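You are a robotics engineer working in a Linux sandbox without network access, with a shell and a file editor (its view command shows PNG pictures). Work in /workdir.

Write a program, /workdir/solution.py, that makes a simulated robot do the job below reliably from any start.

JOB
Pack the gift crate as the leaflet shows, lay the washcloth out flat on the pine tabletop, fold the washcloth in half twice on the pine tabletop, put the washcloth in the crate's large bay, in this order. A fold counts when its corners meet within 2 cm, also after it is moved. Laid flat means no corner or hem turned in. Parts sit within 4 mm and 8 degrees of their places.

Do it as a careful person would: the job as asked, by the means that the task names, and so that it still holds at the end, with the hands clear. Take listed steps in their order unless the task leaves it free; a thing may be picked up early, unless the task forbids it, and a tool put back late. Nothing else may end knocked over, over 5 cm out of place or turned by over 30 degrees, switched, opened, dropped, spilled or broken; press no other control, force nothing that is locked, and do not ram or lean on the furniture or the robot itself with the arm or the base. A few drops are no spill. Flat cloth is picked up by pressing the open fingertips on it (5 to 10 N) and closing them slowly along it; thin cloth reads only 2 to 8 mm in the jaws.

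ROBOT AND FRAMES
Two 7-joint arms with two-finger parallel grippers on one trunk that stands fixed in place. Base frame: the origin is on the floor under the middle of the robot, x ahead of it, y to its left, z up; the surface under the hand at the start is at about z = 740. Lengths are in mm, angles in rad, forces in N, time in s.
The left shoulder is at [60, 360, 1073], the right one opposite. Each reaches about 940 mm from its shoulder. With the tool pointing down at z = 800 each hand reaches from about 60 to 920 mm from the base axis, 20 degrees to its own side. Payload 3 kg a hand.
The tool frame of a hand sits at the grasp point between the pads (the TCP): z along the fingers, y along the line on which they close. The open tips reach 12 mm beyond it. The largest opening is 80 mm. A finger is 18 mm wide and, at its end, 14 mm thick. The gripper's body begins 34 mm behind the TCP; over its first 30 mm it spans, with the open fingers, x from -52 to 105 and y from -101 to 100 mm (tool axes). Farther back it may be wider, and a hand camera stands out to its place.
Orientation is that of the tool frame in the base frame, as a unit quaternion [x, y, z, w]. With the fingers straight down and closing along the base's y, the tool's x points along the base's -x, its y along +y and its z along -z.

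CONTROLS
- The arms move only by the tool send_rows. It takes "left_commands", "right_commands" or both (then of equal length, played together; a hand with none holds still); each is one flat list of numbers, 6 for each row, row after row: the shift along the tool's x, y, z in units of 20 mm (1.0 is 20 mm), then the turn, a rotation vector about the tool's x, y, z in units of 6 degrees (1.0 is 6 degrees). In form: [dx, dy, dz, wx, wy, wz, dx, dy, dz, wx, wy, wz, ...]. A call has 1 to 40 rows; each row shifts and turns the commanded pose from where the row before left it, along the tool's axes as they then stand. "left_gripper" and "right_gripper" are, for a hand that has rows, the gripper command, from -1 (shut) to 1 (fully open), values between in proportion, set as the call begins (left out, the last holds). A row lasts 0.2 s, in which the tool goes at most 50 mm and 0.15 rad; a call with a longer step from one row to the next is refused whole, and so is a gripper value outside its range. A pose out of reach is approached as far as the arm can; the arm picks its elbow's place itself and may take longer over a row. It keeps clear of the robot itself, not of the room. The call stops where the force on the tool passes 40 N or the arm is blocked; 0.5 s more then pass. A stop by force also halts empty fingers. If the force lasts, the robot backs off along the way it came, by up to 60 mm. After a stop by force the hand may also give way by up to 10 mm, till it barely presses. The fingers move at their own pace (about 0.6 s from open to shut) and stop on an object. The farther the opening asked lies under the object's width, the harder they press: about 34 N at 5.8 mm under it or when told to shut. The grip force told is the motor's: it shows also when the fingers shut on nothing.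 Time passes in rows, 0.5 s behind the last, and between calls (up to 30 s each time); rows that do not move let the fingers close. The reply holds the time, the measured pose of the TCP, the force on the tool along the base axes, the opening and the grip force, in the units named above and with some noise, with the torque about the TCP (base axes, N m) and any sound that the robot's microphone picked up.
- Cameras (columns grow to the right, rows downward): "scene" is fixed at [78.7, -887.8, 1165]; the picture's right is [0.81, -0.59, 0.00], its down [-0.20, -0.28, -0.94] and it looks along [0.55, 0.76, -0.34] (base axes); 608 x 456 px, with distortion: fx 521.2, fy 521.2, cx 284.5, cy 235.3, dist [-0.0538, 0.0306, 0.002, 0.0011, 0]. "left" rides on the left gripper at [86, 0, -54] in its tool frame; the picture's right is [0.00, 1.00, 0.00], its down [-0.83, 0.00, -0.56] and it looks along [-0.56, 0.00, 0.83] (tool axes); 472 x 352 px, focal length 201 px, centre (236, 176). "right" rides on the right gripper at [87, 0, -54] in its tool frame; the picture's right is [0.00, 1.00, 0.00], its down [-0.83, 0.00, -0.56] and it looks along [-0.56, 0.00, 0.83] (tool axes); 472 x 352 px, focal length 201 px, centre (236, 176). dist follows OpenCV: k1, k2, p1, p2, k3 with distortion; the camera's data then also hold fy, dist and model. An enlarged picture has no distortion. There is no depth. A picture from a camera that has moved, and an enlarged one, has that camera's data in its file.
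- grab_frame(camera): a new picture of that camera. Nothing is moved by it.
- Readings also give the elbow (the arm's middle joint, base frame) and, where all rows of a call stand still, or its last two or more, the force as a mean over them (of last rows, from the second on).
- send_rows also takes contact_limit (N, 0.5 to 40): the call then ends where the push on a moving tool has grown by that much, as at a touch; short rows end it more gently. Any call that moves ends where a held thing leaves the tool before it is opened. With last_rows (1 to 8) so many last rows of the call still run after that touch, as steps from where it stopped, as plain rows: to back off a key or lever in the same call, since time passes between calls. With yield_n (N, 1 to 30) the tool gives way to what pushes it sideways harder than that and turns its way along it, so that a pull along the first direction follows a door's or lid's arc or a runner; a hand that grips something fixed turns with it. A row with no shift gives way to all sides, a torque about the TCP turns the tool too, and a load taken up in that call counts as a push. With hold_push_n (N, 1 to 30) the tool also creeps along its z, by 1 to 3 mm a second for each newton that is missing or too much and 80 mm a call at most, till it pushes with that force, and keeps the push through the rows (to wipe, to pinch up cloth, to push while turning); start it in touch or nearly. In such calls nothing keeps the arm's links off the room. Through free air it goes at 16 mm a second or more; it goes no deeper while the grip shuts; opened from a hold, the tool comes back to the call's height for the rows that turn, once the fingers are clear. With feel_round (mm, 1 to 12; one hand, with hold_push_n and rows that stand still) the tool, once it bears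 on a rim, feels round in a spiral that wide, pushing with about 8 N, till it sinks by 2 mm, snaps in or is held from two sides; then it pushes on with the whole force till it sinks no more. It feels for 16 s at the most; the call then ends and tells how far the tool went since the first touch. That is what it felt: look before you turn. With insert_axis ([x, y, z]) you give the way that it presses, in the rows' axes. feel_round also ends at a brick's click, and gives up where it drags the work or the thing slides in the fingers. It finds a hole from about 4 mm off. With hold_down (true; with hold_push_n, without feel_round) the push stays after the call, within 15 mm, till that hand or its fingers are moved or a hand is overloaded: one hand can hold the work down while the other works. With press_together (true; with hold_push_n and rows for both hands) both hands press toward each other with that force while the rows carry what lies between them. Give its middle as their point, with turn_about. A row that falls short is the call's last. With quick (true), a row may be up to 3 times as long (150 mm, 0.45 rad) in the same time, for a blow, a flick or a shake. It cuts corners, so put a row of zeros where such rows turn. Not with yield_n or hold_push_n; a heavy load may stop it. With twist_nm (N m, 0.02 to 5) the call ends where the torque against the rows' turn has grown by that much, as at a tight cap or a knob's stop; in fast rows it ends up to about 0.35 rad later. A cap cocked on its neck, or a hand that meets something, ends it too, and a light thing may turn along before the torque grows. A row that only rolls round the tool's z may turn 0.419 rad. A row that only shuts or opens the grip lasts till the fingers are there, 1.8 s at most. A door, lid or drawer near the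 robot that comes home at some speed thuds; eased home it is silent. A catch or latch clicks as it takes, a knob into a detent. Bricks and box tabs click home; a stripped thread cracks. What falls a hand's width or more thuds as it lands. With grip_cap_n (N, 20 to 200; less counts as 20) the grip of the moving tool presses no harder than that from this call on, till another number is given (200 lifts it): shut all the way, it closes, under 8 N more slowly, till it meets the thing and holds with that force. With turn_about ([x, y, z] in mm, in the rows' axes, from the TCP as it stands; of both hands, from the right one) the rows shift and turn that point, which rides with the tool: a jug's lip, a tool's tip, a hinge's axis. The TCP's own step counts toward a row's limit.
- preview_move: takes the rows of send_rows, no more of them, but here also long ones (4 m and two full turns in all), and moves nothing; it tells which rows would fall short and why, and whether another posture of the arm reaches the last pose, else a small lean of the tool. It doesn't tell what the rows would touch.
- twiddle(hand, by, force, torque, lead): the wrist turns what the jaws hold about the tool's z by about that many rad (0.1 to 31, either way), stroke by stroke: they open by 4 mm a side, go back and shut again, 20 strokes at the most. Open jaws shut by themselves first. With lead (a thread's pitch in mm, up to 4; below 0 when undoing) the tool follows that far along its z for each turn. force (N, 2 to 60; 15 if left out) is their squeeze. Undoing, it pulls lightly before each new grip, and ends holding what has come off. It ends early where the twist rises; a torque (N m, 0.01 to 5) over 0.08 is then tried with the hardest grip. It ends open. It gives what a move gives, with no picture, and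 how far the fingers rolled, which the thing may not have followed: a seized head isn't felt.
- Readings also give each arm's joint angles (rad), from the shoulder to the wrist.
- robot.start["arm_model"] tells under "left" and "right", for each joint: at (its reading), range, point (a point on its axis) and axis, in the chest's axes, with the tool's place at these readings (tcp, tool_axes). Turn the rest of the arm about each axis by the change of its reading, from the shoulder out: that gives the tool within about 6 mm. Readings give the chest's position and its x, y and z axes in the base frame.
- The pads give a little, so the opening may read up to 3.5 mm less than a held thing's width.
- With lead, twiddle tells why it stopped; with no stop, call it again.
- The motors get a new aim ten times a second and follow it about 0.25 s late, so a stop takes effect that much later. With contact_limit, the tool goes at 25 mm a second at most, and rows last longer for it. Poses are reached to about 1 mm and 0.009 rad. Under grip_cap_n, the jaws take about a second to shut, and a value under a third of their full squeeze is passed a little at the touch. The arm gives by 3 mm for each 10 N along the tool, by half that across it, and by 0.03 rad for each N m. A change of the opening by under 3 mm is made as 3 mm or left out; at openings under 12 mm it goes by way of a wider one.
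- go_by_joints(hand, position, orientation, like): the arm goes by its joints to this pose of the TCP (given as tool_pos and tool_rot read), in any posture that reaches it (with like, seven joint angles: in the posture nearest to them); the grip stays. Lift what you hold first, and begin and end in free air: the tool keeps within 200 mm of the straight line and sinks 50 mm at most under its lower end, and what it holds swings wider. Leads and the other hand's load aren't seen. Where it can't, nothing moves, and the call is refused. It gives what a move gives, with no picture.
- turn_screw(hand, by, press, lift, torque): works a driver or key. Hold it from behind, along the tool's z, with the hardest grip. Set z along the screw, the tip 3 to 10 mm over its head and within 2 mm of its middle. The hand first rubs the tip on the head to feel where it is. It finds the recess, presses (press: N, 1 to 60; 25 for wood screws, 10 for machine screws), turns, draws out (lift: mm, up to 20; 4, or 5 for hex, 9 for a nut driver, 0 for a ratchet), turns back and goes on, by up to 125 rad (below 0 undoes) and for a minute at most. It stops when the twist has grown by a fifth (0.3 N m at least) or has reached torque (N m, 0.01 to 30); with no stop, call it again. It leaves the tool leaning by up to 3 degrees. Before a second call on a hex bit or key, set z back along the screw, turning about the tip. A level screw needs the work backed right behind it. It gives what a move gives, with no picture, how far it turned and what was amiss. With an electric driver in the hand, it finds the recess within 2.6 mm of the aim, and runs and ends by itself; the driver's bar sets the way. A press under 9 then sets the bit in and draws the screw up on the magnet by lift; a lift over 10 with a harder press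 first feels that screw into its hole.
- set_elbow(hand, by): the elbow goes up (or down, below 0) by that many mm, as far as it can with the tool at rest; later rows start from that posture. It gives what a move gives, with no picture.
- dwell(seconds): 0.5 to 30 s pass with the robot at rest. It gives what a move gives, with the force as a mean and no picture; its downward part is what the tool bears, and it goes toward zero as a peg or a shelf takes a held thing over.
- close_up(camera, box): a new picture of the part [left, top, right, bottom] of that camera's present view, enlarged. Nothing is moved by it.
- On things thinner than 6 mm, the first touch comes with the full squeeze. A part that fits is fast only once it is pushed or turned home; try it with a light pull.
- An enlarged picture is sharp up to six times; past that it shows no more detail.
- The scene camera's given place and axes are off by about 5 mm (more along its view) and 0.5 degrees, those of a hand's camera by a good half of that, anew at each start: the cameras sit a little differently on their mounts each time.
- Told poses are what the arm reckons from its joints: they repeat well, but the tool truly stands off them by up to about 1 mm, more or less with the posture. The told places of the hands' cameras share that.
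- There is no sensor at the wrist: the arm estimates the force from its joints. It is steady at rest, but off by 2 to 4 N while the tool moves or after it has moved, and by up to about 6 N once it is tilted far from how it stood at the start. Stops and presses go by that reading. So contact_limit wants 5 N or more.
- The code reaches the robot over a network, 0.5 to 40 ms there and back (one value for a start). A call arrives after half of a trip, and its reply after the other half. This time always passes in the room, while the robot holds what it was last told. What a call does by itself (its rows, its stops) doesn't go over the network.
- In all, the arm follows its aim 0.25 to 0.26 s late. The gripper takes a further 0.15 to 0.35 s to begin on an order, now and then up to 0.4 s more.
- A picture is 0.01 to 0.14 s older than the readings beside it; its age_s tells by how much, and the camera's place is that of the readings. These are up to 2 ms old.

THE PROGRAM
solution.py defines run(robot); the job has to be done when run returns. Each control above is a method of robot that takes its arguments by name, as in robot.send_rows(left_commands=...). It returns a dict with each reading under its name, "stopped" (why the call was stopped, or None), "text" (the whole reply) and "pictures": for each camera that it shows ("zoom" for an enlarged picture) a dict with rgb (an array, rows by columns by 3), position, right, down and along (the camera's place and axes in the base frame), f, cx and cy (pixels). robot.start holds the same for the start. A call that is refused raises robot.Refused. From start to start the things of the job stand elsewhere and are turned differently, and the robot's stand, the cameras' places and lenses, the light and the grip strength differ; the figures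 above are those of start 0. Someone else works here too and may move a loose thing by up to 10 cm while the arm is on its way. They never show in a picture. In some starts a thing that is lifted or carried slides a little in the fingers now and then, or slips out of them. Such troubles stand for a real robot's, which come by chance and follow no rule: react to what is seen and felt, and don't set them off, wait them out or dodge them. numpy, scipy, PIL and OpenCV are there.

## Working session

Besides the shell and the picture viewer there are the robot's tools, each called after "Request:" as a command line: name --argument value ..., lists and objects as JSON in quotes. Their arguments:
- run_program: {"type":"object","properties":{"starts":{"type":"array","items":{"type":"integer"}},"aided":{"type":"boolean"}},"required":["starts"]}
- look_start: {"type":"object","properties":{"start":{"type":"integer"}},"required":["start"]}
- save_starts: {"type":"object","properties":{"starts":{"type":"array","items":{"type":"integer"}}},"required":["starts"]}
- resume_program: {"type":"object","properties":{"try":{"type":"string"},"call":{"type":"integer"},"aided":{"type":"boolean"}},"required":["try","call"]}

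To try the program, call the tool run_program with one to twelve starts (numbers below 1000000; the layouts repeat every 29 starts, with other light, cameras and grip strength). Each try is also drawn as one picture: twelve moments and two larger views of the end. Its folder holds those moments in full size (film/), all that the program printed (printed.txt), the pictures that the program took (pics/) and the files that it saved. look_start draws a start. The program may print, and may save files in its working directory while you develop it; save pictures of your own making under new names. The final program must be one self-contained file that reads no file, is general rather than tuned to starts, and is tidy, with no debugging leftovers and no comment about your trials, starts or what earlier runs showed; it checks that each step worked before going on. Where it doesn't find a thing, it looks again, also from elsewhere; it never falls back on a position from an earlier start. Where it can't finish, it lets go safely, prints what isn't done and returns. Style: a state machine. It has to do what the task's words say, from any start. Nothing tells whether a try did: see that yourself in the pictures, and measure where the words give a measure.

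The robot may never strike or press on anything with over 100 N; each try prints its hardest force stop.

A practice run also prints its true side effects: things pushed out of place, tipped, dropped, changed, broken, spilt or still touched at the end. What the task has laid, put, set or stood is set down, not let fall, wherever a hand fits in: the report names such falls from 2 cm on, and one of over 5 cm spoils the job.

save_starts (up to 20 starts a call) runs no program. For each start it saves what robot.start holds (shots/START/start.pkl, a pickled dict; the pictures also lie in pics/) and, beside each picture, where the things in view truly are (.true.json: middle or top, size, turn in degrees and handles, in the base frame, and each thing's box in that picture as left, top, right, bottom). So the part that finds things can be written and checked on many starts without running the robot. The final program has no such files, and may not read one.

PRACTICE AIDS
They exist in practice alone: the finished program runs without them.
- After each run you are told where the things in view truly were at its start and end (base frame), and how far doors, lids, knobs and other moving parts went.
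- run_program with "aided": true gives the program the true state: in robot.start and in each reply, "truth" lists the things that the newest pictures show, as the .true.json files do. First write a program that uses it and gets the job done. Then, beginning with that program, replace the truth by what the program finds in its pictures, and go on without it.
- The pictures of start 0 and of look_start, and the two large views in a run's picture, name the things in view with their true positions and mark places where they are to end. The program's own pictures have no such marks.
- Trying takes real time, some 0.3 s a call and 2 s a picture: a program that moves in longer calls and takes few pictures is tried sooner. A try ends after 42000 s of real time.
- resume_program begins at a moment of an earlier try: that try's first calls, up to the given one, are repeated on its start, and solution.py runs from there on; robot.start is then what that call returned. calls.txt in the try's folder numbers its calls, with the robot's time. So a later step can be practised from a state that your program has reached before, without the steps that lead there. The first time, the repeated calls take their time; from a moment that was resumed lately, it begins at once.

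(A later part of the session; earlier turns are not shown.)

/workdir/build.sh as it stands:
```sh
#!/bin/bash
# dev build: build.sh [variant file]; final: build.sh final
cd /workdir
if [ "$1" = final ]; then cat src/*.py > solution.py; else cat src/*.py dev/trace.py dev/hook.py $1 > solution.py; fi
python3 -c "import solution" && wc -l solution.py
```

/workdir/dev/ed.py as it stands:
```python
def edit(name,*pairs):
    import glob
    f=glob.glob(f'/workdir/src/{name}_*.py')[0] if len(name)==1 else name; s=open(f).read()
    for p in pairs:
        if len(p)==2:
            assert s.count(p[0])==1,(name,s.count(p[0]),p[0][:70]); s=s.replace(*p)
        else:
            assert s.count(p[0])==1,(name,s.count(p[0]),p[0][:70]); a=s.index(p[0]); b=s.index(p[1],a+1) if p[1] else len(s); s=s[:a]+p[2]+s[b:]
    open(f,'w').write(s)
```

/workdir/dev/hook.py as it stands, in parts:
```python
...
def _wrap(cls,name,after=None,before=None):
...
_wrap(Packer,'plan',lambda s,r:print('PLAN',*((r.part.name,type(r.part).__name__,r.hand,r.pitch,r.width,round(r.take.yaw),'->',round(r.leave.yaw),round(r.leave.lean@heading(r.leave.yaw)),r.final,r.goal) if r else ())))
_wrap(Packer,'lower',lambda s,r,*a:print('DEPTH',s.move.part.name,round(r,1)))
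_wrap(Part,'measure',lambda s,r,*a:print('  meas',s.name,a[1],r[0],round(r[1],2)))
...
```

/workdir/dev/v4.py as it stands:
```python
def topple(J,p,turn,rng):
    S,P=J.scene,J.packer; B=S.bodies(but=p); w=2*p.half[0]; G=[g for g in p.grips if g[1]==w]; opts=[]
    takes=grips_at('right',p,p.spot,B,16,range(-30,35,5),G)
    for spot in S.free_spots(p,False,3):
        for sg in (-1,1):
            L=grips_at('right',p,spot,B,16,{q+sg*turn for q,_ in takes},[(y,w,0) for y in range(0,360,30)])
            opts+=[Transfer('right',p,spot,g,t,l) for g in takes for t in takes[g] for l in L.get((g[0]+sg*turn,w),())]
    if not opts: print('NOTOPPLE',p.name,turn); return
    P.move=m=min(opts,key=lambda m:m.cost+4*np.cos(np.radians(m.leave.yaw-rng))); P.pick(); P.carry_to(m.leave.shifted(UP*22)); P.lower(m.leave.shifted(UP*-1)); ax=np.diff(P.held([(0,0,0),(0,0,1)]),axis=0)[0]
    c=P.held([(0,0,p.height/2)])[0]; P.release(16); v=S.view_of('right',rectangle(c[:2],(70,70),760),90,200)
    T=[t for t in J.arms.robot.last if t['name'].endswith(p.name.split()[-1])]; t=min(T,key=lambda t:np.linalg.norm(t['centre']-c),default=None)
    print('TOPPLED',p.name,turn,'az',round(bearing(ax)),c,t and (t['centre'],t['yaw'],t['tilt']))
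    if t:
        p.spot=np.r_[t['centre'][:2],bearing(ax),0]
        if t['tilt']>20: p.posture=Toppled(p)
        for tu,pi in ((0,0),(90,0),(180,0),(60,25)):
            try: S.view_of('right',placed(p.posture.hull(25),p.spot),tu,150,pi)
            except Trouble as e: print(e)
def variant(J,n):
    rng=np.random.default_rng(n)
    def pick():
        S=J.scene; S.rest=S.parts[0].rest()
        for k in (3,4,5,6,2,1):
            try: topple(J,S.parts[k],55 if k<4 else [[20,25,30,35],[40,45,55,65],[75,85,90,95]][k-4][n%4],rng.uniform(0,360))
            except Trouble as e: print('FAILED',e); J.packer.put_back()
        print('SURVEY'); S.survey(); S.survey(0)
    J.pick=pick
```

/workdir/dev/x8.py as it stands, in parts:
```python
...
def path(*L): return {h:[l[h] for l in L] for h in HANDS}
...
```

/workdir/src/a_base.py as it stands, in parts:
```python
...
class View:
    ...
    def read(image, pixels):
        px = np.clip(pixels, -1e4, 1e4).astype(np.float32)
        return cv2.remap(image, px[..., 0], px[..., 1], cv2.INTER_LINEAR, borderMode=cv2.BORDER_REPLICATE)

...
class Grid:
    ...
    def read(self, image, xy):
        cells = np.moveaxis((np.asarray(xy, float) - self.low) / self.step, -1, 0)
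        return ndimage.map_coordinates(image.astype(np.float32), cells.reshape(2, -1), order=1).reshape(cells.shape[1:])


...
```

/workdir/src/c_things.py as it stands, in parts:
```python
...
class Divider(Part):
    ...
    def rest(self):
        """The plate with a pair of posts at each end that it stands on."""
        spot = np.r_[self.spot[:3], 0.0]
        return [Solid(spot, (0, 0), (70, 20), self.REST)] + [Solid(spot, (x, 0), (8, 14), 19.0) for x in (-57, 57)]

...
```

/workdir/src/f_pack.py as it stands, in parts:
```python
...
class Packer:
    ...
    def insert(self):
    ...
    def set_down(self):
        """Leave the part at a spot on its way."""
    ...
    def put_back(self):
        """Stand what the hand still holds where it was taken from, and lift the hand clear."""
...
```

```bash
cd /workdir; cat dev/v2.py; python3 - <<'E'
s=open('dev/v4.py').read()
a=s.index("        for tu,pi in"); 
s=s[:a]+'''def variant(J,n):
    rng=np.random.default_rng(n); real=J.pick; first=[1]
    @functools.wraps(real)
    def pick():
        if not first: return real()
        first.pop(); S=J.scene; S.rest=S.parts[0].rest(); K=(1+n%3,4+n//3%3)
        for k in K:
            try: topple(J,S.parts[k],55 if k<4 else [30,45,75,88][n%4],rng.uniform(0,360))
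            except Trouble as e: print('FAILED',e); J.packer.put_back()
        for k in K: S.parts[k].upset=True
        return J.find_crate
    J.pick=pick; J.spread=J.finish
'''
open('dev/v5.py','w').write(s)
s=open('dev/hook.py').read()
s=s.replace("_wrap(Packer,'lower'","_wrap(Scene,'examine',lambda s,r,p:print('EXAM',p.name,getattr(p.posture,'tilt',0)//1,p.spot))\n_wrap(Packer,'lower'")
open('dev/hook.py','w').write(s)
E
python3 - <<'E'
import sys; sys.path.insert(0,'/workdir/dev')
from ed import edit
edit('i',('''        self.packer.set_down()
''','''        self.packer.set_down()
        self.detours += 1
        if self.detours > self.MOST_DETOURS:
            return self.give_up
'''),('''        self.steps_done = 0
''','''        self.steps_done = self.detours = 0
'''),('''
    def __init__(self, robot):''','''    MOST_DETOURS = 20       # transfers that do not end in a seat

    def __init__(self, robot):'''))
E
./build.sh dev/v5.py; time python3 dev/dry.py 3 2>&1 | tail -5
```

```text
def pack_only(J):
    f=J.check_crate
    def check_crate():
        f(); return J.finish
    J.check_crate=check_crate
def variant(J,n):
    pack_only(J)
2305 solution.py
3 [648.5 -10. ] The job is done.
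   t339 cpu13 l[477 -32 796] l[  0 -44] -26 | l[399 104 760] l[0 0] -9
real	0m13.428s
user	0m13.313s
sys	0m0.333s
```

Request:
run_program --starts '[239,240,241,242,243,244,245,246,247]' --aided true

```text
start 239: the program ran to its end; ended at 588 s after 337 calls; force stops 0; side effects: none; picture: runs/028_start239/film.png
truly, at the start (base frame, mm): crate divider middle [646.0, -137.0, 771.0], turned -11.0 degrees; bubble bath bottle middle [522.0, -307.0, 782.0], turned 178.0 degrees; lip balm middle [492.0, -204.0, 769.0], turned 136.0 degrees; guest soap middle [470.0, -142.0, 760.0], turned -84.0 degrees; gift ball middle [445.0, -311.0, 765.0], turned 55.0 degrees; gift ball middle [731.0, -242.0, 765.0], turned 9.0 degrees; gift ball middle [592.0, -256.0, 765.0], turned -121.0 degrees; washcloth middle [574.0, 334.0, 759.0], its own corners [[590.0, 427.0, 743.0], [513.0, 348.0, 743.0], [600.0, 158.0, 743.0], [680.0, 362.0, 744.0]], 37% lying open; pine tabletop top [698.0, 90.0, 740.0], turned -90.0 degrees; crate's large bay top [541.0, 25.0, 745.0], turned -90.0 degrees; divider rest middle [646.0, -137.0, 749.0], turned -101.0 degrees; pine gift crate middle [606.0, 25.0, 760.0], turned -90.0 degrees; leaflet middle [882.0, -100.0, 873.0], turned -90.0 degrees
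truly, at the end (base frame, mm): crate divider middle [637.0, 21.0, 772.0], turned -90.0 degrees; bubble bath bottle middle [552.0, -212.0, 757.0], turned -90.0 degrees; lip balm middle [734.0, 36.0, 793.0], turned 136.0 degrees; guest soap middle [734.0, -31.0, 784.0], turned -90.0 degrees; gift ball middle [510.0, 59.0, 771.0], turned 40.0 degrees; gift ball middle [572.0, -10.0, 771.0], turned 9.0 degrees; gift ball middle [584.0, -278.0, 763.0], turned 30.0 degrees; washcloth middle [574.0, 334.0, 759.0], its own corners [[590.0, 427.0, 743.0], [513.0, 348.0, 743.0], [600.0, 158.0, 743.0], [680.0, 362.0, 744.0]], 37% lying open; pine tabletop top [698.0, 90.0, 740.0], turned -90.0 degrees; crate's large bay top [541.0, 21.0, 745.0], turned -90.0 degrees
truly, parts that move: light switch rocker turns from -7 (shut) to 7 (open) degrees: 7 at the start, 7 to 7 on the way, 7 at the end
 'box': [64, 0, 375, 287]}
  meas blue ball [569.4  -9.2   0.    5. ] [571.4  -9.5   0.    5. ] 0.67
  meas pink ball [509.4  58.8   0.    5. ] [509.4  59.5   0.    5. ] 0.74
PLAN
pick: no grip fits the bottle
  #337 t588.3 R[14] [420.1,-558.9,1039.6] y19.9 l[-0.1,-0.0] F[-0.3,0.2,0.9] g79.5 
Not done: pack the crate, lay the washcloth flat, fold it once, fold it twice, put it in the bay
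CPU 163

start 240: the program ran to its end; ended at 704 s after 433 calls; force stops 0; side effects: none; picture: runs/028_start240/film.png
truly, at the start (base frame, mm): crate divider middle [578.0, -180.0, 771.0], turned -9.0 degrees; bubble bath bottle middle [554.0, -353.0, 782.0], turned -114.0 degrees; lip balm middle [723.0, -159.0, 769.0], turned -63.0 degrees; guest soap middle [643.0, -286.0, 760.0], turned 142.0 degrees; gift ball middle [741.0, -301.0, 765.0], turned -163.0 degrees; gift ball middle [554.0, -284.0, 765.0], turned -175.0 degrees; gift ball middle [453.0, -285.0, 765.0], turned 162.0 degrees; washcloth middle [683.0, 290.0, 759.0], its own corners [[698.0, 384.0, 743.0], [621.0, 304.0, 743.0], [711.0, 113.0, 743.0], [789.0, 320.0, 745.0]], 37% lying open; pine tabletop top [748.0, 40.0, 740.0], turned -90.0 degrees; crate's large bay top [592.0, -25.0, 745.0], turned -90.0 degrees; divider rest middle [578.0, -180.0, 749.0], turned -99.0 degrees; pine gift crate middle [656.0, -25.0, 760.0], turned -90.0 degrees; leaflet middle [932.0, -150.0, 873.0], turned -90.0 degrees
truly, at the end (base frame, mm): crate divider middle [687.0, -28.0, 772.0], turned -90.0 degrees; bubble bath bottle middle [783.0, 37.0, 806.0], turned -144.0 degrees; lip balm middle [785.0, -12.0, 793.0], turned -138.0 degrees; guest soap middle [783.0, -80.0, 784.0], turned -90.0 degrees; gift ball middle [740.0, -281.0, 762.0], turned -98.0 degrees; gift ball middle [723.0, -29.0, 789.0], turned 169.0 degrees; gift ball middle [724.0, -93.0, 789.0], turned 169.0 degrees; washcloth middle [683.0, 290.0, 759.0], its own corners [[698.0, 384.0, 743.0], [621.0, 304.0, 743.0], [711.0, 113.0, 743.0], [789.0, 320.0, 745.0]], 37% lying open; crate's large bay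 top [591.0, -28.0, 745.0], turned -90.0 degrees
truly, parts that move: light switch rocker turns from -7 (shut) to 7 (open) degrees: 7 at the start, 7 to 7 on the way, 7 at the end
  #432 t701.8 R[11] [419.8,-559.4,1038.8] y20.0 l[0.2,-0.1] F[-1.1,0.6,0.1] g63.3 
  #433 t703.6 R[0] [419.7,-559.6,1039.0] y19.9 l[0.2,-0.2] F[0.8,1.0,0.7] g63.3 hand=right position=[419.8,-559.4,1038.8] like=[-0.946,-0.398,0.45,2.557,0.0,0.965,-0.742] orientation=[-0.174,0.985,-0.001,0.002]
Not done: pack the crate, lay the washcloth flat, fold it once, fold it twice, put it in the bay
CPU 128

start 241: the program ran to its end; ended at 629 s after 373 calls; force stops 0; side effects: none; picture: runs/028_start241/film.png
truly, at the start (base frame, mm): crate divider middle [622.0, -169.0, 771.0], turned 0.0 degrees; bubble bath bottle middle [630.0, -266.0, 782.0], turned -10.0 degrees; lip balm middle [794.0, -242.0, 769.0], turned -160.0 degrees; guest soap middle [676.0, -326.0, 760.0], turned 5.0 degrees; gift ball middle [519.0, -344.0, 765.0], turned -90.0 degrees; gift ball middle [717.0, -261.0, 765.0], turned -46.0 degrees; gift ball middle [535.0, -274.0, 765.0], turned 160.0 degrees; washcloth middle [608.0, 291.0, 759.0], its own corners [[622.0, 379.0, 743.0], [547.0, 304.0, 743.0], [641.0, 116.0, 743.0], [710.0, 320.0, 744.0]], 37% lying open; pine tabletop top [748.0, 40.0, 740.0], turned -90.0 degrees; crate's large bay top [592.0, -25.0, 745.0], turned -90.0 degrees; divider rest middle [622.0, -169.0, 749.0], turned -90.0 degrees; pine gift crate middle [656.0, -25.0, 760.0], turned -90.0 degrees; leaflet middle [936.0, -157.0, 873.0], turned -90.0 degrees
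truly, at the end (base frame, mm): crate divider middle [688.0, -30.0, 772.0], turned -90.0 degrees; bubble bath bottle middle [784.0, 34.0, 806.0], turned -55.0 degrees; lip balm middle [785.0, -15.0, 793.0], turned -112.0 degrees; guest soap middle [783.0, -84.0, 784.0], turned 90.0 degrees; gift ball middle [647.0, -89.0, 771.0], turned 78.0 degrees; gift ball middle [724.0, -31.0, 789.0], turned -47.0 degrees; gift ball middle [722.0, -94.0, 789.0], turned 164.0 degrees; washcloth middle [608.0, 291.0, 759.0], its own corners [[622.0, 379.0, 743.0], [547.0, 304.0, 743.0], [641.0, 116.0, 743.0], [710.0, 320.0, 744.0]], 37% lying open; pine tabletop top [748.0, 40.0, 740.0], turned -90.0 degrees; crate's large bay top [592.0, -29.0, 745.0], turned -90.0 degrees
truly, parts that move: light switch rocker turns from -7 (shut) to 7 (open) degrees: 7 at the start, 7 to 7 on the way, 7 at the end
372 t627.1 R[13] [421.2,-559.8,1040.2] y20.1 l[-0.3,-0.2] F[-1.6,0.4,0.3] g79.5 
  #373 t629.5 R[0] [420.8,-560.0,1040.3] y20.1 l[-0.4,0.1] F[-2.1,-0.1,1.3] g79.5 hand=right position=[421.2,-559.8,1040.2] like=[-0.946,-0.377,0.45,2.543,0.0,0.976,-0.78] orientation=[-0.175,0.985,-0.001,-0.003]
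Not done: pack the crate, lay the washcloth flat, fold it once, fold it twice, put it in the bay
CPU 141

start 242: the program ran to its end; ended at 350 s after 180 calls; force stops 0; side effects: none; picture: runs/028_start242/film.png
truly, at the start (base frame, mm): crate divider middle [581.0, -177.0, 771.0], turned -2.0 degrees; bubble bath bottle middle [695.0, -345.0, 782.0], turned 84.0 degrees; lip balm middle [737.0, -166.0, 769.0], turned -31.0 degrees; guest soap middle [575.0, -342.0, 760.0], turned 121.0 degrees; gift ball middle [487.0, -269.0, 765.0], turned 138.0 degrees; gift ball middle [619.0, -262.0, 765.0], turned -113.0 degrees; gift ball middle [435.0, -188.0, 765.0], turned -128.0 degrees; washcloth middle [620.0, 304.0, 760.0], its own corners [[668.0, 399.0, 743.0], [573.0, 339.0, 743.0], [583.0, 138.0, 743.0], [733.0, 281.0, 744.0]], 36% lying open; pine tabletop top [698.0, 40.0, 740.0], turned -90.0 degrees; crate's large bay top [542.0, -25.0, 745.0], turned -90.0 degrees; divider rest middle [581.0, -177.0, 749.0], turned -92.0 degrees; leaflet middle [882.0, -150.0, 873.0], turned -90.0 degrees; pine gift crate middle [606.0, -25.0, 760.0], turned -90.0 degrees; light switch rocker middle [984.0, -330.0, 1193.0], turned to 7.0 degrees (shut -7.0, open 7.0)
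truly, at the end (base frame, mm): crate divider middle [639.0, -30.0, 772.0], turned -90.0 degrees; bubble bath bottle middle [737.0, 34.0, 806.0], turned 20.0 degrees; lip balm middle [736.0, -16.0, 793.0], turned -18.0 degrees; guest soap middle [735.0, -84.0, 784.0], turned 89.0 degrees; gift ball middle [676.0, 31.0, 789.0], turned -144.0 degrees; gift ball middle [674.0, -32.0, 789.0], turned -114.0 degrees; gift ball middle [674.0, -95.0, 789.0], turned -114.0 degrees; washcloth middle [620.0, 304.0, 760.0], its own corners [[668.0, 399.0, 743.0], [573.0, 339.0, 743.0], [583.0, 138.0, 743.0], [733.0, 281.0, 744.0]], 36% lying open; pine tabletop top [698.0, 40.0, 740.0], turned -90.0 degrees; crate's large bay top [543.0, -30.0, 745.0], turned -90.0 degrees
truly, parts that move: light switch rocker turns from -7 (shut) to 7 (open) degrees: 7 at the start, 7 to 7 on the way, 7 at the end
 pink ball 1.0
  #179 t348.0 R[14] [420.4,-558.9,1040.8] y19.8 l[-0.1,-0.2] F[-0.5,0.2,-0.6] g79.8 
  #180 t350.4 R[0] [420.5,-558.7,1041.0] y19.8 l[0.1,-0.5] F[0.9,0.2,-0.5] g79.8 hand=right position=[420.4,-558.9,1040.8] like=[-0.946,-0.389,0.45,2.55,0.0,0.97,-0.759] orientation=[-0.172,0.985,-0.002,-0.001]
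Not done: lay the washcloth flat, fold it once, fold it twice, put it in the bay
CPU 47

start 243: the program ran to its end; ended at 277 s after 147 calls; force stops 0; side effects: none; picture: runs/028_start243/film.png
truly, at the start (base frame, mm): crate divider middle [621.0, -168.0, 771.0], turned 0.0 degrees; bubble bath bottle middle [548.0, -231.0, 782.0], turned 125.0 degrees; lip balm middle [632.0, -339.0, 769.0], turned 169.0 degrees; guest soap middle [562.0, -342.0, 760.0], turned -136.0 degrees; gift ball middle [673.0, -269.0, 765.0], turned -64.0 degrees; gift ball middle [414.0, -214.0, 765.0], turned 108.0 degrees; gift ball middle [491.0, -298.0, 765.0], turned -89.0 degrees; washcloth middle [568.0, 300.0, 759.0], its own corners [[618.0, 395.0, 743.0], [520.0, 337.0, 743.0], [531.0, 135.0, 743.0], [684.0, 276.0, 744.0]], 35% lying open; pine tabletop top [698.0, 40.0, 740.0], turned -90.0 degrees; crate's large bay top [542.0, -25.0, 745.0], turned -90.0 degrees; divider rest middle [621.0, -168.0, 749.0], turned -90.0 degrees; pine gift crate middle [606.0, -25.0, 760.0], turned -90.0 degrees; leaflet middle [882.0, -150.0, 873.0], turned -90.0 degrees
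truly, at the end (base frame, mm): crate divider middle [639.0, -30.0, 772.0], turned 90.0 degrees; bubble bath bottle middle [736.0, 35.0, 806.0], turned 125.0 degrees; lip balm middle [736.0, -15.0, 793.0], turned 169.0 degrees; guest soap middle [735.0, -83.0, 784.0], turned -91.0 degrees; gift ball middle [677.0, 33.0, 789.0], turned -49.0 degrees; gift ball middle [676.0, -31.0, 789.0], turned -144.0 degrees; gift ball middle [676.0, -94.0, 789.0], turned -89.0 degrees; washcloth middle [568.0, 300.0, 759.0], its own corners [[618.0, 395.0, 743.0], [520.0, 337.0, 743.0], [531.0, 135.0, 743.0], [684.0, 276.0, 744.0]], 35% lying open; pine tabletop top [698.0, 40.0, 740.0], turned -90.0 degrees; crate's large bay top [543.0, -31.0, 745.0], turned -90.0 degrees
oap 1.0
  shows lip balm 0.5
  shows lip balm 0.61
  shows bottle 0.52
  shows bottle 0.66
  shows blue ball 1.0
  shows blue ball 1.0
  shows green ball 1.0
  shows green ball 0.99
  shows pink ball 0.98
  shows pink ball 1.0
  #147 t276.9 R[14] [420.7,-560.4,1039.2] y20.2 l[-0.2,-0.0] F[-0.2,1.2,2.0] g79.6 
Not done: lay the washcloth flat, fold it once, fold it twice, put it in the bay
CPU 36

start 244: the program ran to its end; ended at 737 s after 368 calls; force stops 0; side effects: none; picture: runs/028_start244/film.png
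truly, at the start (base frame, mm): crate divider middle [568.0, -225.0, 771.0], turned -1.0 degrees; bubble bath bottle middle [624.0, -306.0, 782.0], turned 64.0 degrees; lip balm middle [700.0, -259.0, 769.0], turned 155.0 degrees; guest soap middle [643.0, -392.0, 760.0], turned -131.0 degrees; gift ball middle [394.0, -367.0, 765.0], turned -89.0 degrees; gift ball middle [505.0, -313.0, 765.0], turned -57.0 degrees; gift ball middle [410.0, -291.0, 765.0], turned -54.0 degrees; washcloth middle [515.0, 276.0, 759.0], its own corners [[533.0, 366.0, 743.0], [453.0, 290.0, 743.0], [540.0, 103.0, 743.0], [623.0, 309.0, 745.0]], 36% lying open; pine tabletop top [648.0, -10.0, 740.0], turned -90.0 degrees; crate's large bay top [492.0, -75.0, 745.0], turned -90.0 degrees; divider rest middle [568.0, -225.0, 749.0], turned -91.0 degrees; pine gift crate middle [556.0, -75.0, 760.0], turned -90.0 degrees; light switch rocker middle [934.0, -380.0, 1193.0], turned to 7.0 degrees (shut -7.0, open 7.0); leaflet middle [832.0, -200.0, 873.0], turned -90.0 degrees
truly, at the end (base frame, mm): crate divider middle [587.0, -82.0, 772.0], turned -90.0 degrees; bubble bath bottle middle [529.0, -92.0, 788.0], turned 64.0 degrees; lip balm middle [475.0, -377.0, 750.0], turned 0.0 degrees; guest soap middle [682.0, -134.0, 784.0], turned -90.0 degrees; gift ball middle [460.0, -121.0, 771.0], turned 1.0 degrees; gift ball middle [527.0, -398.0, 762.0], turned -39.0 degrees; gift ball middle [469.0, -42.0, 771.0], turned -9.0 degrees; washcloth middle [515.0, 276.0, 759.0], its own corners [[533.0, 366.0, 743.0], [453.0, 290.0, 743.0], [540.0, 103.0, 743.0], [623.0, 309.0, 745.0]], 36% lying open; pine tabletop top [648.0, -10.0, 740.0], turned -90.0 degrees; crate's large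 bay top [491.0, -82.0, 745.0], turned -90.0 degrees
truly, parts that move: light switch rocker turns from -7 (shut) to 7 (open) degrees: 7 at the start, 7 to 7 on the way, 7 at the end
 -0.    5. ] 0.36
  meas green ball [467.9 -42.3   0.    5. ] [468.7 -42.2  -0.    5. ] 0.72
  meas pink ball [ 457.9 -120.3    0.     5. ] [ 459.7 -121.2   -0.     5. ] 0.62
PLAN
pick: no grip fits the lip balm
  #368 t736.7 R[12] [420.9,-560.8,1040.9] y20.0 l[0.1,-0.1] F[0.6,0.8,0.5] g79.9 
Not done: pack the crate, lay the washcloth flat, fold it once, fold it twice, put it in the bay
CPU 273

start 245: the program ran to its end; ended at 795 s after 434 calls; force stops 0; side effects: none; picture: runs/028_start245/film.png
truly, at the start (base frame, mm): crate divider middle [709.0, -217.0, 771.0], turned 1.0 degrees; bubble bath bottle middle [548.0, -234.0, 782.0], turned 6.0 degrees; lip balm middle [466.0, -395.0, 769.0], turned -38.0 degrees; guest soap middle [538.0, -307.0, 760.0], turned -90.0 degrees; gift ball middle [523.0, -393.0, 765.0], turned -84.0 degrees; gift ball middle [758.0, -309.0, 765.0], turned 123.0 degrees; gift ball middle [475.0, -242.0, 765.0], turned -166.0 degrees; washcloth middle [716.0, 263.0, 760.0], its own corners [[741.0, 346.0, 743.0], [657.0, 281.0, 744.0], [731.0, 89.0, 743.0], [823.0, 279.0, 743.0]], 36% lying open; pine tabletop top [748.0, -10.0, 740.0], turned -90.0 degrees; crate's large bay top [592.0, -75.0, 745.0], turned -90.0 degrees; divider rest middle [709.0, -217.0, 749.0], turned -89.0 degrees; pine gift crate middle [656.0, -75.0, 760.0], turned -90.0 degrees; leaflet middle [932.0, -200.0, 873.0], turned -90.0 degrees
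truly, at the end (base frame, mm): crate divider middle [689.0, -81.0, 772.0], turned 90.0 degrees; bubble bath bottle middle [652.0, -381.0, 757.0], turned 31.0 degrees; lip balm middle [786.0, -65.0, 793.0], turned -157.0 degrees; guest soap middle [784.0, -133.0, 784.0], turned 90.0 degrees; gift ball middle [523.0, -393.0, 765.0], turned -84.0 degrees; gift ball middle [749.0, -376.0, 765.0], turned 59.0 degrees; gift ball middle [475.0, -242.0, 765.0], turned -166.0 degrees; washcloth middle [716.0, 263.0, 760.0], its own corners [[741.0, 346.0, 743.0], [657.0, 281.0, 744.0], [731.0, 89.0, 743.0], [823.0, 279.0, 743.0]], 36% lying open; pine tabletop top [748.0, -10.0, 740.0], turned -90.0 degrees; crate's large bay top [593.0, -81.0, 745.0], turned -90.0 degrees
truly, parts that move: light switch rocker turns from -7 (shut) to 7 (open) degrees: 7 at the start, 7 to 7 on the way, 7 at the end
.6 R[11] [420.0,-559.6,1039.4] y20.3 l[0.2,0.0] F[-1.3,-3.4,1.5] g49.9 
  #434 t794.6 R[0] [420.4,-559.5,1039.3] y20.0 l[0.4,-0.1] F[-0.8,-1.4,2.1] g49.9 hand=right position=[420.0,-559.6,1039.4] like=[-0.9430000000000001,-0.415,0.45,2.55,0.0,0.977,-0.702] orientation=[-0.176,0.984,0.0,0.002]
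Not done: pack the crate, lay the washcloth flat, fold it once, fold it twice, put it in the bay
CPU 215

start 246: the program ran to its end; ended at 545 s after 256 calls; force stops 0; side effects: none; picture: runs/028_start246/film.png
truly, at the start (base frame, mm): crate divider middle [693.0, -186.0, 771.0], turned 0.0 degrees; bubble bath bottle middle [715.0, -275.0, 782.0], turned 66.0 degrees; lip balm middle [571.0, -158.0, 769.0], turned 84.0 degrees; guest soap middle [849.0, -341.0, 760.0], turned 101.0 degrees; gift ball middle [638.0, -289.0, 765.0], turned -86.0 degrees; gift ball middle [827.0, -250.0, 765.0], turned 129.0 degrees; gift ball middle [559.0, -256.0, 765.0], turned -77.0 degrees; washcloth middle [726.0, 301.0, 759.0], its own corners [[738.0, 394.0, 743.0], [663.0, 314.0, 743.0], [757.0, 129.0, 743.0], [836.0, 338.0, 744.0]], 38% lying open; pine tabletop top [798.0, 40.0, 740.0], turned -90.0 degrees; crate's large bay top [642.0, -25.0, 745.0], turned -90.0 degrees; divider rest middle [693.0, -186.0, 749.0], turned -90.0 degrees; pine gift crate middle [706.0, -25.0, 760.0], turned -90.0 degrees; leaflet middle [982.0, -150.0, 873.0], turned -90.0 degrees
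truly, at the end (base frame, mm): crate divider middle [738.0, -28.0, 772.0], turned -90.0 degrees; bubble bath bottle middle [834.0, 38.0, 806.0], turned 172.0 degrees; lip balm middle [833.0, -13.0, 793.0], turned -174.0 degrees; guest soap middle [834.0, -80.0, 784.0], turned 90.0 degrees; gift ball middle [773.0, 33.0, 789.0], turned -116.0 degrees; gift ball middle [774.0, -28.0, 789.0], turned 127.0 degrees; gift ball middle [775.0, -92.0, 789.0], turned -123.0 degrees; washcloth middle [726.0, 301.0, 759.0], its own corners [[738.0, 394.0, 743.0], [663.0, 314.0, 743.0], [757.0, 129.0, 743.0], [836.0, 338.0, 744.0]], 38% lying open; crate's large bay top [642.0, -29.0, 745.0], turned -90.0 degrees
truly, parts that move: light switch rocker turns from -7 (shut) to 7 (open) degrees: 7 at the start, 7 to 7 on the way, 7 at the end
  shows pink ball 1.0
  #255 t542.0 R[14] [420.9,-559.4,1041.3] y20.1 l[0.0,0.0] F[-1.3,1.2,0.7] g80.1 
  #256 t544.9 R[0] [420.6,-559.3,1041.7] y20.3 l[-0.1,-0.1] F[-1.0,-0.1,0.9] g80.1 hand=right position=[420.9,-559.4,1041.3] like=[-0.932,-0.438,0.45,2.539,0.0,1.0,-0.646] orientation=[-0.175,0.985,0.0,0.0]
Not done: lay the washcloth flat, fold it once, fold it twice, put it in the bay
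CPU 83

start 247: the program ran to its end; ended at 854 s after 406 calls; force stops 0; side effects: none; picture: runs/028_start247/film.png
truly, at the start (base frame, mm): crate divider middle [701.0, -72.0, 771.0], turned -6.0 degrees; bubble bath bottle middle [739.0, -204.0, 782.0], turned 50.0 degrees; lip balm middle [652.0, -136.0, 769.0], turned -178.0 degrees; guest soap middle [831.0, -220.0, 760.0], turned 45.0 degrees; gift ball middle [540.0, -236.0, 765.0], turned -83.0 degrees; gift ball middle [660.0, -220.0, 765.0], turned -6.0 degrees; gift ball middle [823.0, -139.0, 765.0], turned -85.0 degrees; washcloth middle [686.0, 403.0, 759.0], its own corners [[700.0, 491.0, 743.0], [626.0, 417.0, 743.0], [715.0, 228.0, 743.0], [791.0, 433.0, 744.0]], 37% lying open; pine tabletop top [798.0, 140.0, 740.0], turned -90.0 degrees; crate's large bay top [641.0, 75.0, 745.0], turned -90.0 degrees; divider rest middle [701.0, -72.0, 749.0], turned -96.0 degrees; pine gift crate middle [706.0, 75.0, 760.0], turned -90.0 degrees
truly, at the end (base frame, mm): crate divider middle [738.0, 70.0, 772.0], turned 90.0 degrees; bubble bath bottle middle [739.0, -204.0, 782.0], turned 50.0 degrees; lip balm middle [645.0, -140.0, 750.0], turned -1.0 degrees; guest soap middle [835.0, 17.0, 784.0], turned -90.0 degrees; gift ball middle [540.0, -236.0, 765.0], turned -83.0 degrees; gift ball middle [660.0, -220.0, 765.0], turned -6.0 degrees; gift ball middle [823.0, -139.0, 765.0], turned -85.0 degrees; washcloth middle [686.0, 403.0, 759.0], its own corners [[700.0, 491.0, 743.0], [626.0, 417.0, 743.0], [715.0, 228.0, 743.0], [791.0, 433.0, 744.0]], 37% lying open; crate's large bay top [642.0, 71.0, 745.0], turned -90.0 degrees
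truly, parts that move: light switch rocker turns from -7 (shut) to 7 (open) degrees: 7 at the start, 7 to 7 on the way, 7 at the end
R[15] [418.6,-557.4,1042.1] y19.7 l[0.3,-0.5] F[1.2,-0.4,1.7] g35.0 
  #406 t853.6 R[0] [418.5,-557.7,1042.3] y19.8 l[0.5,-0.7] F[1.8,-0.3,1.7] g35.0 hand=right position=[418.6,-557.4,1042.1] like=[-0.9359999999999999,-0.426,0.45,2.557,0.0,0.981,-0.684] orientation=[-0.171,0.985,-0.005,0.002]
Not done: pack the crate, lay the washcloth flat, fold it once, fold it twice, put it in the bay
CPU 223
```

```bash
cd /workdir; for s in 240 247 245; do echo == $s; grep -E "^(TOPPLED|NOTOPPLE|FAILED|CRASH|PLAN|EXAM|DEPTH|[a-z_]+:)" runs/028_start$s/printed.txt | grep -v "True \[" | cut -c1-110 | head -22; done
```

```text
== 240
NOTOPPLE soap 55
DEPTH pink ball 4.4
TOPPLED pink ball 30 az 150 [ 776.9 -294.3  766.5] ([740.0, -281.0, 762.0], -98.0, 114)
EXAM soap 0 [ 642.7 -286.6  142.2    0. ]
EXAM pink ball 114.0 [ 740.7 -282.3  157.1    0. ]
DEPTH divider 6.6
DEPTH soap 23.9
DEPTH lip balm 24.1
DEPTH bottle 24.2
DEPTH blue ball 23.7
DEPTH green ball 24.6
PLAN pink ball ToppledBall right 0 48.0 -23 -> -20 -25 False [ 553.7 -332.5   -0.4    0. ]
pick: the pink ball is not where it was
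EXAM pink ball 114.0 [ 740.7 -282.3  157.1    0. ]
PLAN pink ball ToppledBall right 0 48.0 -23 -> -20 -25 False [ 553.7 -332.5   -0.1    0. ]
pick: the pink ball is not where it was
EXAM pink ball 114.0 [ 740.7 -282.1  157.1    0. ]
PLAN pink ball ToppledBall right 0 48.0 -23 -> -20 -25 False [ 553.7 -332.5   -0.1    0. ]
pick: the pink ball is not where it was
EXAM pink ball 114.0 [ 740.7 -282.3  157.1    0. ]
PLAN pink ball ToppledBall right 0 48.0 -23 -> -20 -25 False [ 553.7 -332.5   -0.1    0. ]
pick: the pink ball is not where it was
== 247
DEPTH lip balm 19.6
TOPPLED lip balm 55 az 60 [ 547.2 -142.3  776.3] ([551.0, -136.0, 750.0], -30.0, 90)
NOTOPPLE green ball 88
EXAM lip balm 90.0 [ 551.  -136.3   59.5    0. ]
EXAM green ball 0 [ 823.8 -137.9    0.     0. ]
DEPTH divider 5.5
PLAN soap Soap right -20.0 56.0 135 -> 90 -20 False [642.2  70.8  -0.1   5. ]
DEPTH soap 5.8
DEPTH soap 23.4
PLAN lip balm Toppled right -5 19.4 60 -> 90 -5 False [ 644.  -139.7   89.7    0. ]
DEPTH lip balm -0.1
EXAM lip balm 90.0 [ 644.9 -140.7   89.1    0. ]
PLAN lip balm Toppled right -45 19.4 89 -> 100 40 False [ 594.  -149.7   -0.3    0. ]
pick: the fingers met something above the lip balm
EXAM lip balm 90.0 [ 645.  -140.6   89.1    0. ]
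PLAN lip balm Toppled right -45 19.4 89 -> 100 40 False [ 594.  -149.7   -0.4    0. ]
pick: the fingers met something above the lip balm
EXAM lip balm 90.0 [ 645.1 -140.8   89.     0. ]
PLAN lip balm Toppled right -45 19.4 89 -> 100 40 False [ 594.  -149.7   -0.4    0. ]
pick: the fingers met something above the lip balm
EXAM lip balm 90.0 [ 645.  -139.4   89.2    0. ]
PLAN lip balm Toppled right -45 19.4 89 -> 100 40 False [ 594.  -149.7   -0.4    0. ]
== 245
DEPTH bottle 22.0
TOPPLED bottle 55 az -60 [ 646.4 -373.8  786.2] ([652.0, -381.0, 757.0], 31.0, 90)
DEPTH blue ball 7.8
TOPPLED blue ball 45 az 1 [ 748.2 -372.9  765.9] ([749.0, -376.0, 765.0], 59.0, 45)
EXAM bottle 90.0 [ 653.4 -382.3  301.6    0. ]
EXAM blue ball 45.0 [ 748.1 -375.2   -4.2    0. ]
DEPTH divider 6.2
carry: the right hand was stopped on its way: stopped in row 4 (right hand): the held thing left the tool; the
EXAM soap 90.0 [ 558.5 -322.3   51.6    0. ]
PLAN soap Toppled right -55 56.0 52 -> 100 30 False [ 571.7 -282.9    0.2    0. ]
DEPTH soap 20.1
EXAM soap 0 [ 572.6 -276.8   10.     0. ]
DEPTH soap 23.7
DEPTH lip balm 34.4
DEPTH lip balm 34.4
DEPTH lip balm 34.4
DEPTH lip balm 33.3
DEPTH lip balm 23.4
PLAN bottle Toppled right 10 34.0 -58 -> -90 10 False [ 631.7 -342.9   90.     0. ]
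pick: the bottle is not where it was
EXAM bottle 90.0 [ 653.  -382.7  301.7    0. ]
PLAN bottle Toppled right 10 34.0 -58 -> -90 10 False [ 631.7 -342.9   90.     0. ]
```

```bash
cd /workdir && for s in 240 247 245; do echo == $s; grep -B7 -m1 "^pick:" runs/028_start$s/printed.txt | cut -c1-220; done; for s in 239 241 244 246 242; do echo == $s; grep -E "^(TOPPLED|FAILED|CRASH|PLAN |EXAM|[a-z_]+:)" runs/028_start$s/printed.txt | grep -v "True \[" | cut -c1-100 | head -15; done
```

```text
== 240
DEPTH green ball 24.6
  #141 t260.8 R[1] [724.9,-92.8,795.5] y-45.1 l[-14.1,14.0] F[-0.3,1.6,-1.1] g52.5 
  #142 t262.1 R[4] [724.1,-93.3,847.3] y-45.3 l[-14.1,14.1] F[-1.5,-1.1,-3.8] g52.5 
PLAN pink ball ToppledBall right 0 48.0 -23 -> -20 -25 False [ 553.7 -332.5   -0.4    0. ]
  #143 t265.4 R[7] [741.5,-282.0,819.8] y-22.5 l[0.2,0.1] F[-0.6,0.7,-1.9] g63.3 
  #144 close_up {'camera': 'right', 'box': [148, 114, 327, 264]}
  meas pink ball [ 740.7 -282.3  157.1    0. ] [ 737.  -280.5  140.2    0. ] 0.56
pick: the pink ball is not where it was
== 247
EXAM lip balm 90.0 [ 644.9 -140.7   89.1    0. ]
PLAN lip balm Toppled right -45 19.4 89 -> 100 40 False [ 594.  -149.7   -0.3    0. ]
  #129 t275.3 R[15] [645.4,-124.3,791.3] y89.1 l[-0.6,-45.0] F[0.7,-0.7,-0.1] g35.0 
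  #130 close_up {'camera': 'right', 'box': [186, 146, 284, 306]}
  meas lip balm [ 644.9 -140.7   89.1    0. ] [ 644.9 -139.7   89.1    0. ] 0.8
  shows lip balm 0.63
  #131 t277.6 R[8] [645.1,-122.1,763.9] y89.0 l[-0.6,-44.8] F[1.6,-0.9,-0.5] g35.0 contact_limit=9 STOP stopped in row 8 (right hand): the force on the tool changed by as much as was asked; the commanded pose now lies on
pick: the fingers met something above the lip balm
== 245
  #170 t324.6 R[1] [782.5,-64.7,809.8] y15.2 l[9.6,2.7] F[-2.3,-2.9,1.9] g24.2 
  #171 t325.7 R[3] [782.1,-65.2,852.6] y15.2 l[9.5,2.5] F[0.3,-0.1,0.6] g24.2 
PLAN bottle Toppled right 10 34.0 -58 -> -90 10 False [ 631.7 -342.9   90.     0. ]
  #172 t330.5 R[12] [659.3,-392.4,806.2] y-58.4 l[5.6,-8.6] F[-0.3,-1.9,-0.4] g50.2 
  #173 close_up {'camera': 'right', 'box': [137, 46, 340, 248]}
  meas bottle [ 653.4 -382.3  301.6    0. ] [ 653.6 -383.1  301.2    0. ] 0.71
  shows bottle 0.22
pick: the bottle is not where it was
== 239
TOPPLED bottle 55 az 0 [ 540.8 -189.6  786.1] ([552.0, -212.0, 757.0], -90.0, 90)
TOPPLED green ball 88 az -60 [ 588.5 -274.   770.3] ([584.0, -278.0, 763.0], 30.0, 90)
EXAM bottle 90.0 [ 554.  -212.2    0.3    0. ]
EXAM green ball 89.0 [ 583.  -276.8  -59.5    0. ]
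PLAN pink ball Ball right 10.0 48.0 150 -> 135 10 False [510.5  60.6   0.1   5. ]
PLAN blue ball Ball right 0.0 48.0 0 -> 0 0 False [570.5  -9.4   0.1   5. ]
pick: no grip fits the bottle
pick: no grip fits the bottle
pick: no grip fits the bottle
pick: no grip fits the bottle
pick: no grip fits the bottle
pick: no grip fits the bottle
pick: no grip fits the bottle
pick: no grip fits the bottle
pick: no grip fits the bottle
== 241
TOPPLED lip balm 55 az -90 [ 592.6 -318.2  775.2] ([595.0, -327.0, 750.0], 180.0, 90)
TOPPLED pink ball 45 az -150 [ 777.1 -329.3  766.2] ([775.0, -324.0, 765.0], 42.0, 45)
EXAM lip balm 90.0 [ 594.7 -327.4  269.9    0. ]
EXAM pink ball 45.0 [ 775.8 -324.6 -165.2    0. ]
PLAN lip balm Toppled right 20 19.4 90 -> -60 -70 False [ 503.7 -331.4   -0.4    0. ]
EXAM lip balm 0 [ 499.9 -326.2   -0.     0. ]
PLAN pink ball ToppledBall right 10 48.0 15 -> 19 -35 False [ 503.7 -331.4   -0.9    0. ]
EXAM pink ball 0 [ 501.6 -331.7   -0.     0. ]
carry: the right hand was stopped on its way: stopped in row 15 (right hand): the held thing left th
EXAM pink ball 0 [646.8 -90.3  -0.    5. ]
pick: no grip fits the pink ball
pick: no grip fits the pink ball
pick: no grip fits the pink ball
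pick: no grip fits the pink ball
pick: no grip fits the pink ball
== 244
TOPPLED lip balm 55 az -90 [ 473.2 -367.6  775.8] ([475.0, -377.0, 750.0], 0.0, 90)
TOPPLED blue ball 30 az -120 [ 555.2 -369.5  767.2] ([527.0, -398.0, 762.0], -39.0, 114)
EXAM lip balm 90.0 [ 474.  -375.6  270.5    0. ]
EXAM blue ball 114.0 [ 526.9 -397.6 -127.6    0. ]
PLAN pink ball Ball right 10.0 48.0 135 -> 225 10 False [ 458.9 -122.6   -0.1    5. ]
PLAN green ball Ball right -10.0 48.0 60 -> 105 -10 False [468.9 -42.6  -0.1   5. ]
PLAN bottle Bottle right 0.0 34.0 180 -> 180 0 False [528.9 -92.6  -0.1   5. ]
pick: no grip fits the lip balm
pick: no grip fits the lip balm
pick: no grip fits the lip balm
pick: no grip fits the lip balm
pick: no grip fits the lip balm
pick: no grip fits the lip balm
pick: no grip fits the lip balm
pick: no grip fits the lip balm
== 246
TOPPLED soap 55 az -90 [ 574.2 -317.8  765.7] ([571.0, -330.0, 752.0], -10.0, 90)
TOPPLED green ball 75 az -90 [ 783.6 -324.6  769.5] ([785.0, -323.0, 763.0], -135.0, 71)
EXAM soap 90.0 [ 570.6 -329.4   80.5    0. ]
EXAM green ball 72.0 [ 783.8 -320.9  -87.7    0. ]
PLAN soap Toppled right -10 56.0 -100 -> -90 -10 False [ 553.2 -330.4  270.     0. ]
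EXAM soap 90.0 [ 552.8 -359.6   89.8    0. ]
PLAN soap Toppled right 10 56.0 -90 -> -60 -70 False [ 553.2 -330.4   -0.     0. ]
EXAM soap 0 [ 551.2 -327.2   30.2    0. ]
carry: the crate does not show where it was
EXAM bottle 0 [ 714.  -273.5   -0.     0. ]
PLAN green ball ToppledBall right 20 48.0 92 -> 120 -50 False [ 553.2 -330.4    0.2    0. ]
EXAM green ball 0 [ 555.6 -332.2    0.     0. ]
== 242
TOPPLED bottle 55 az 90 [ 695.7 -342.3  786. ] ([695.0, -331.0, 757.0], 2.0, 90)
FAILED the pink ball is not where it was
EXAM bottle 90.0 [ 694.4 -329.1   91.9    0. ]
EXAM pink ball 0 [ 471.7 -344.8    0.     0. ]
PLAN bottle Toppled right 5 34.0 -88 -> -60 -80 False [ 565.6 -331.5   -0.4    0. ]
EXAM bottle 0 [ 565.3 -332.    -0.     0. ]
```

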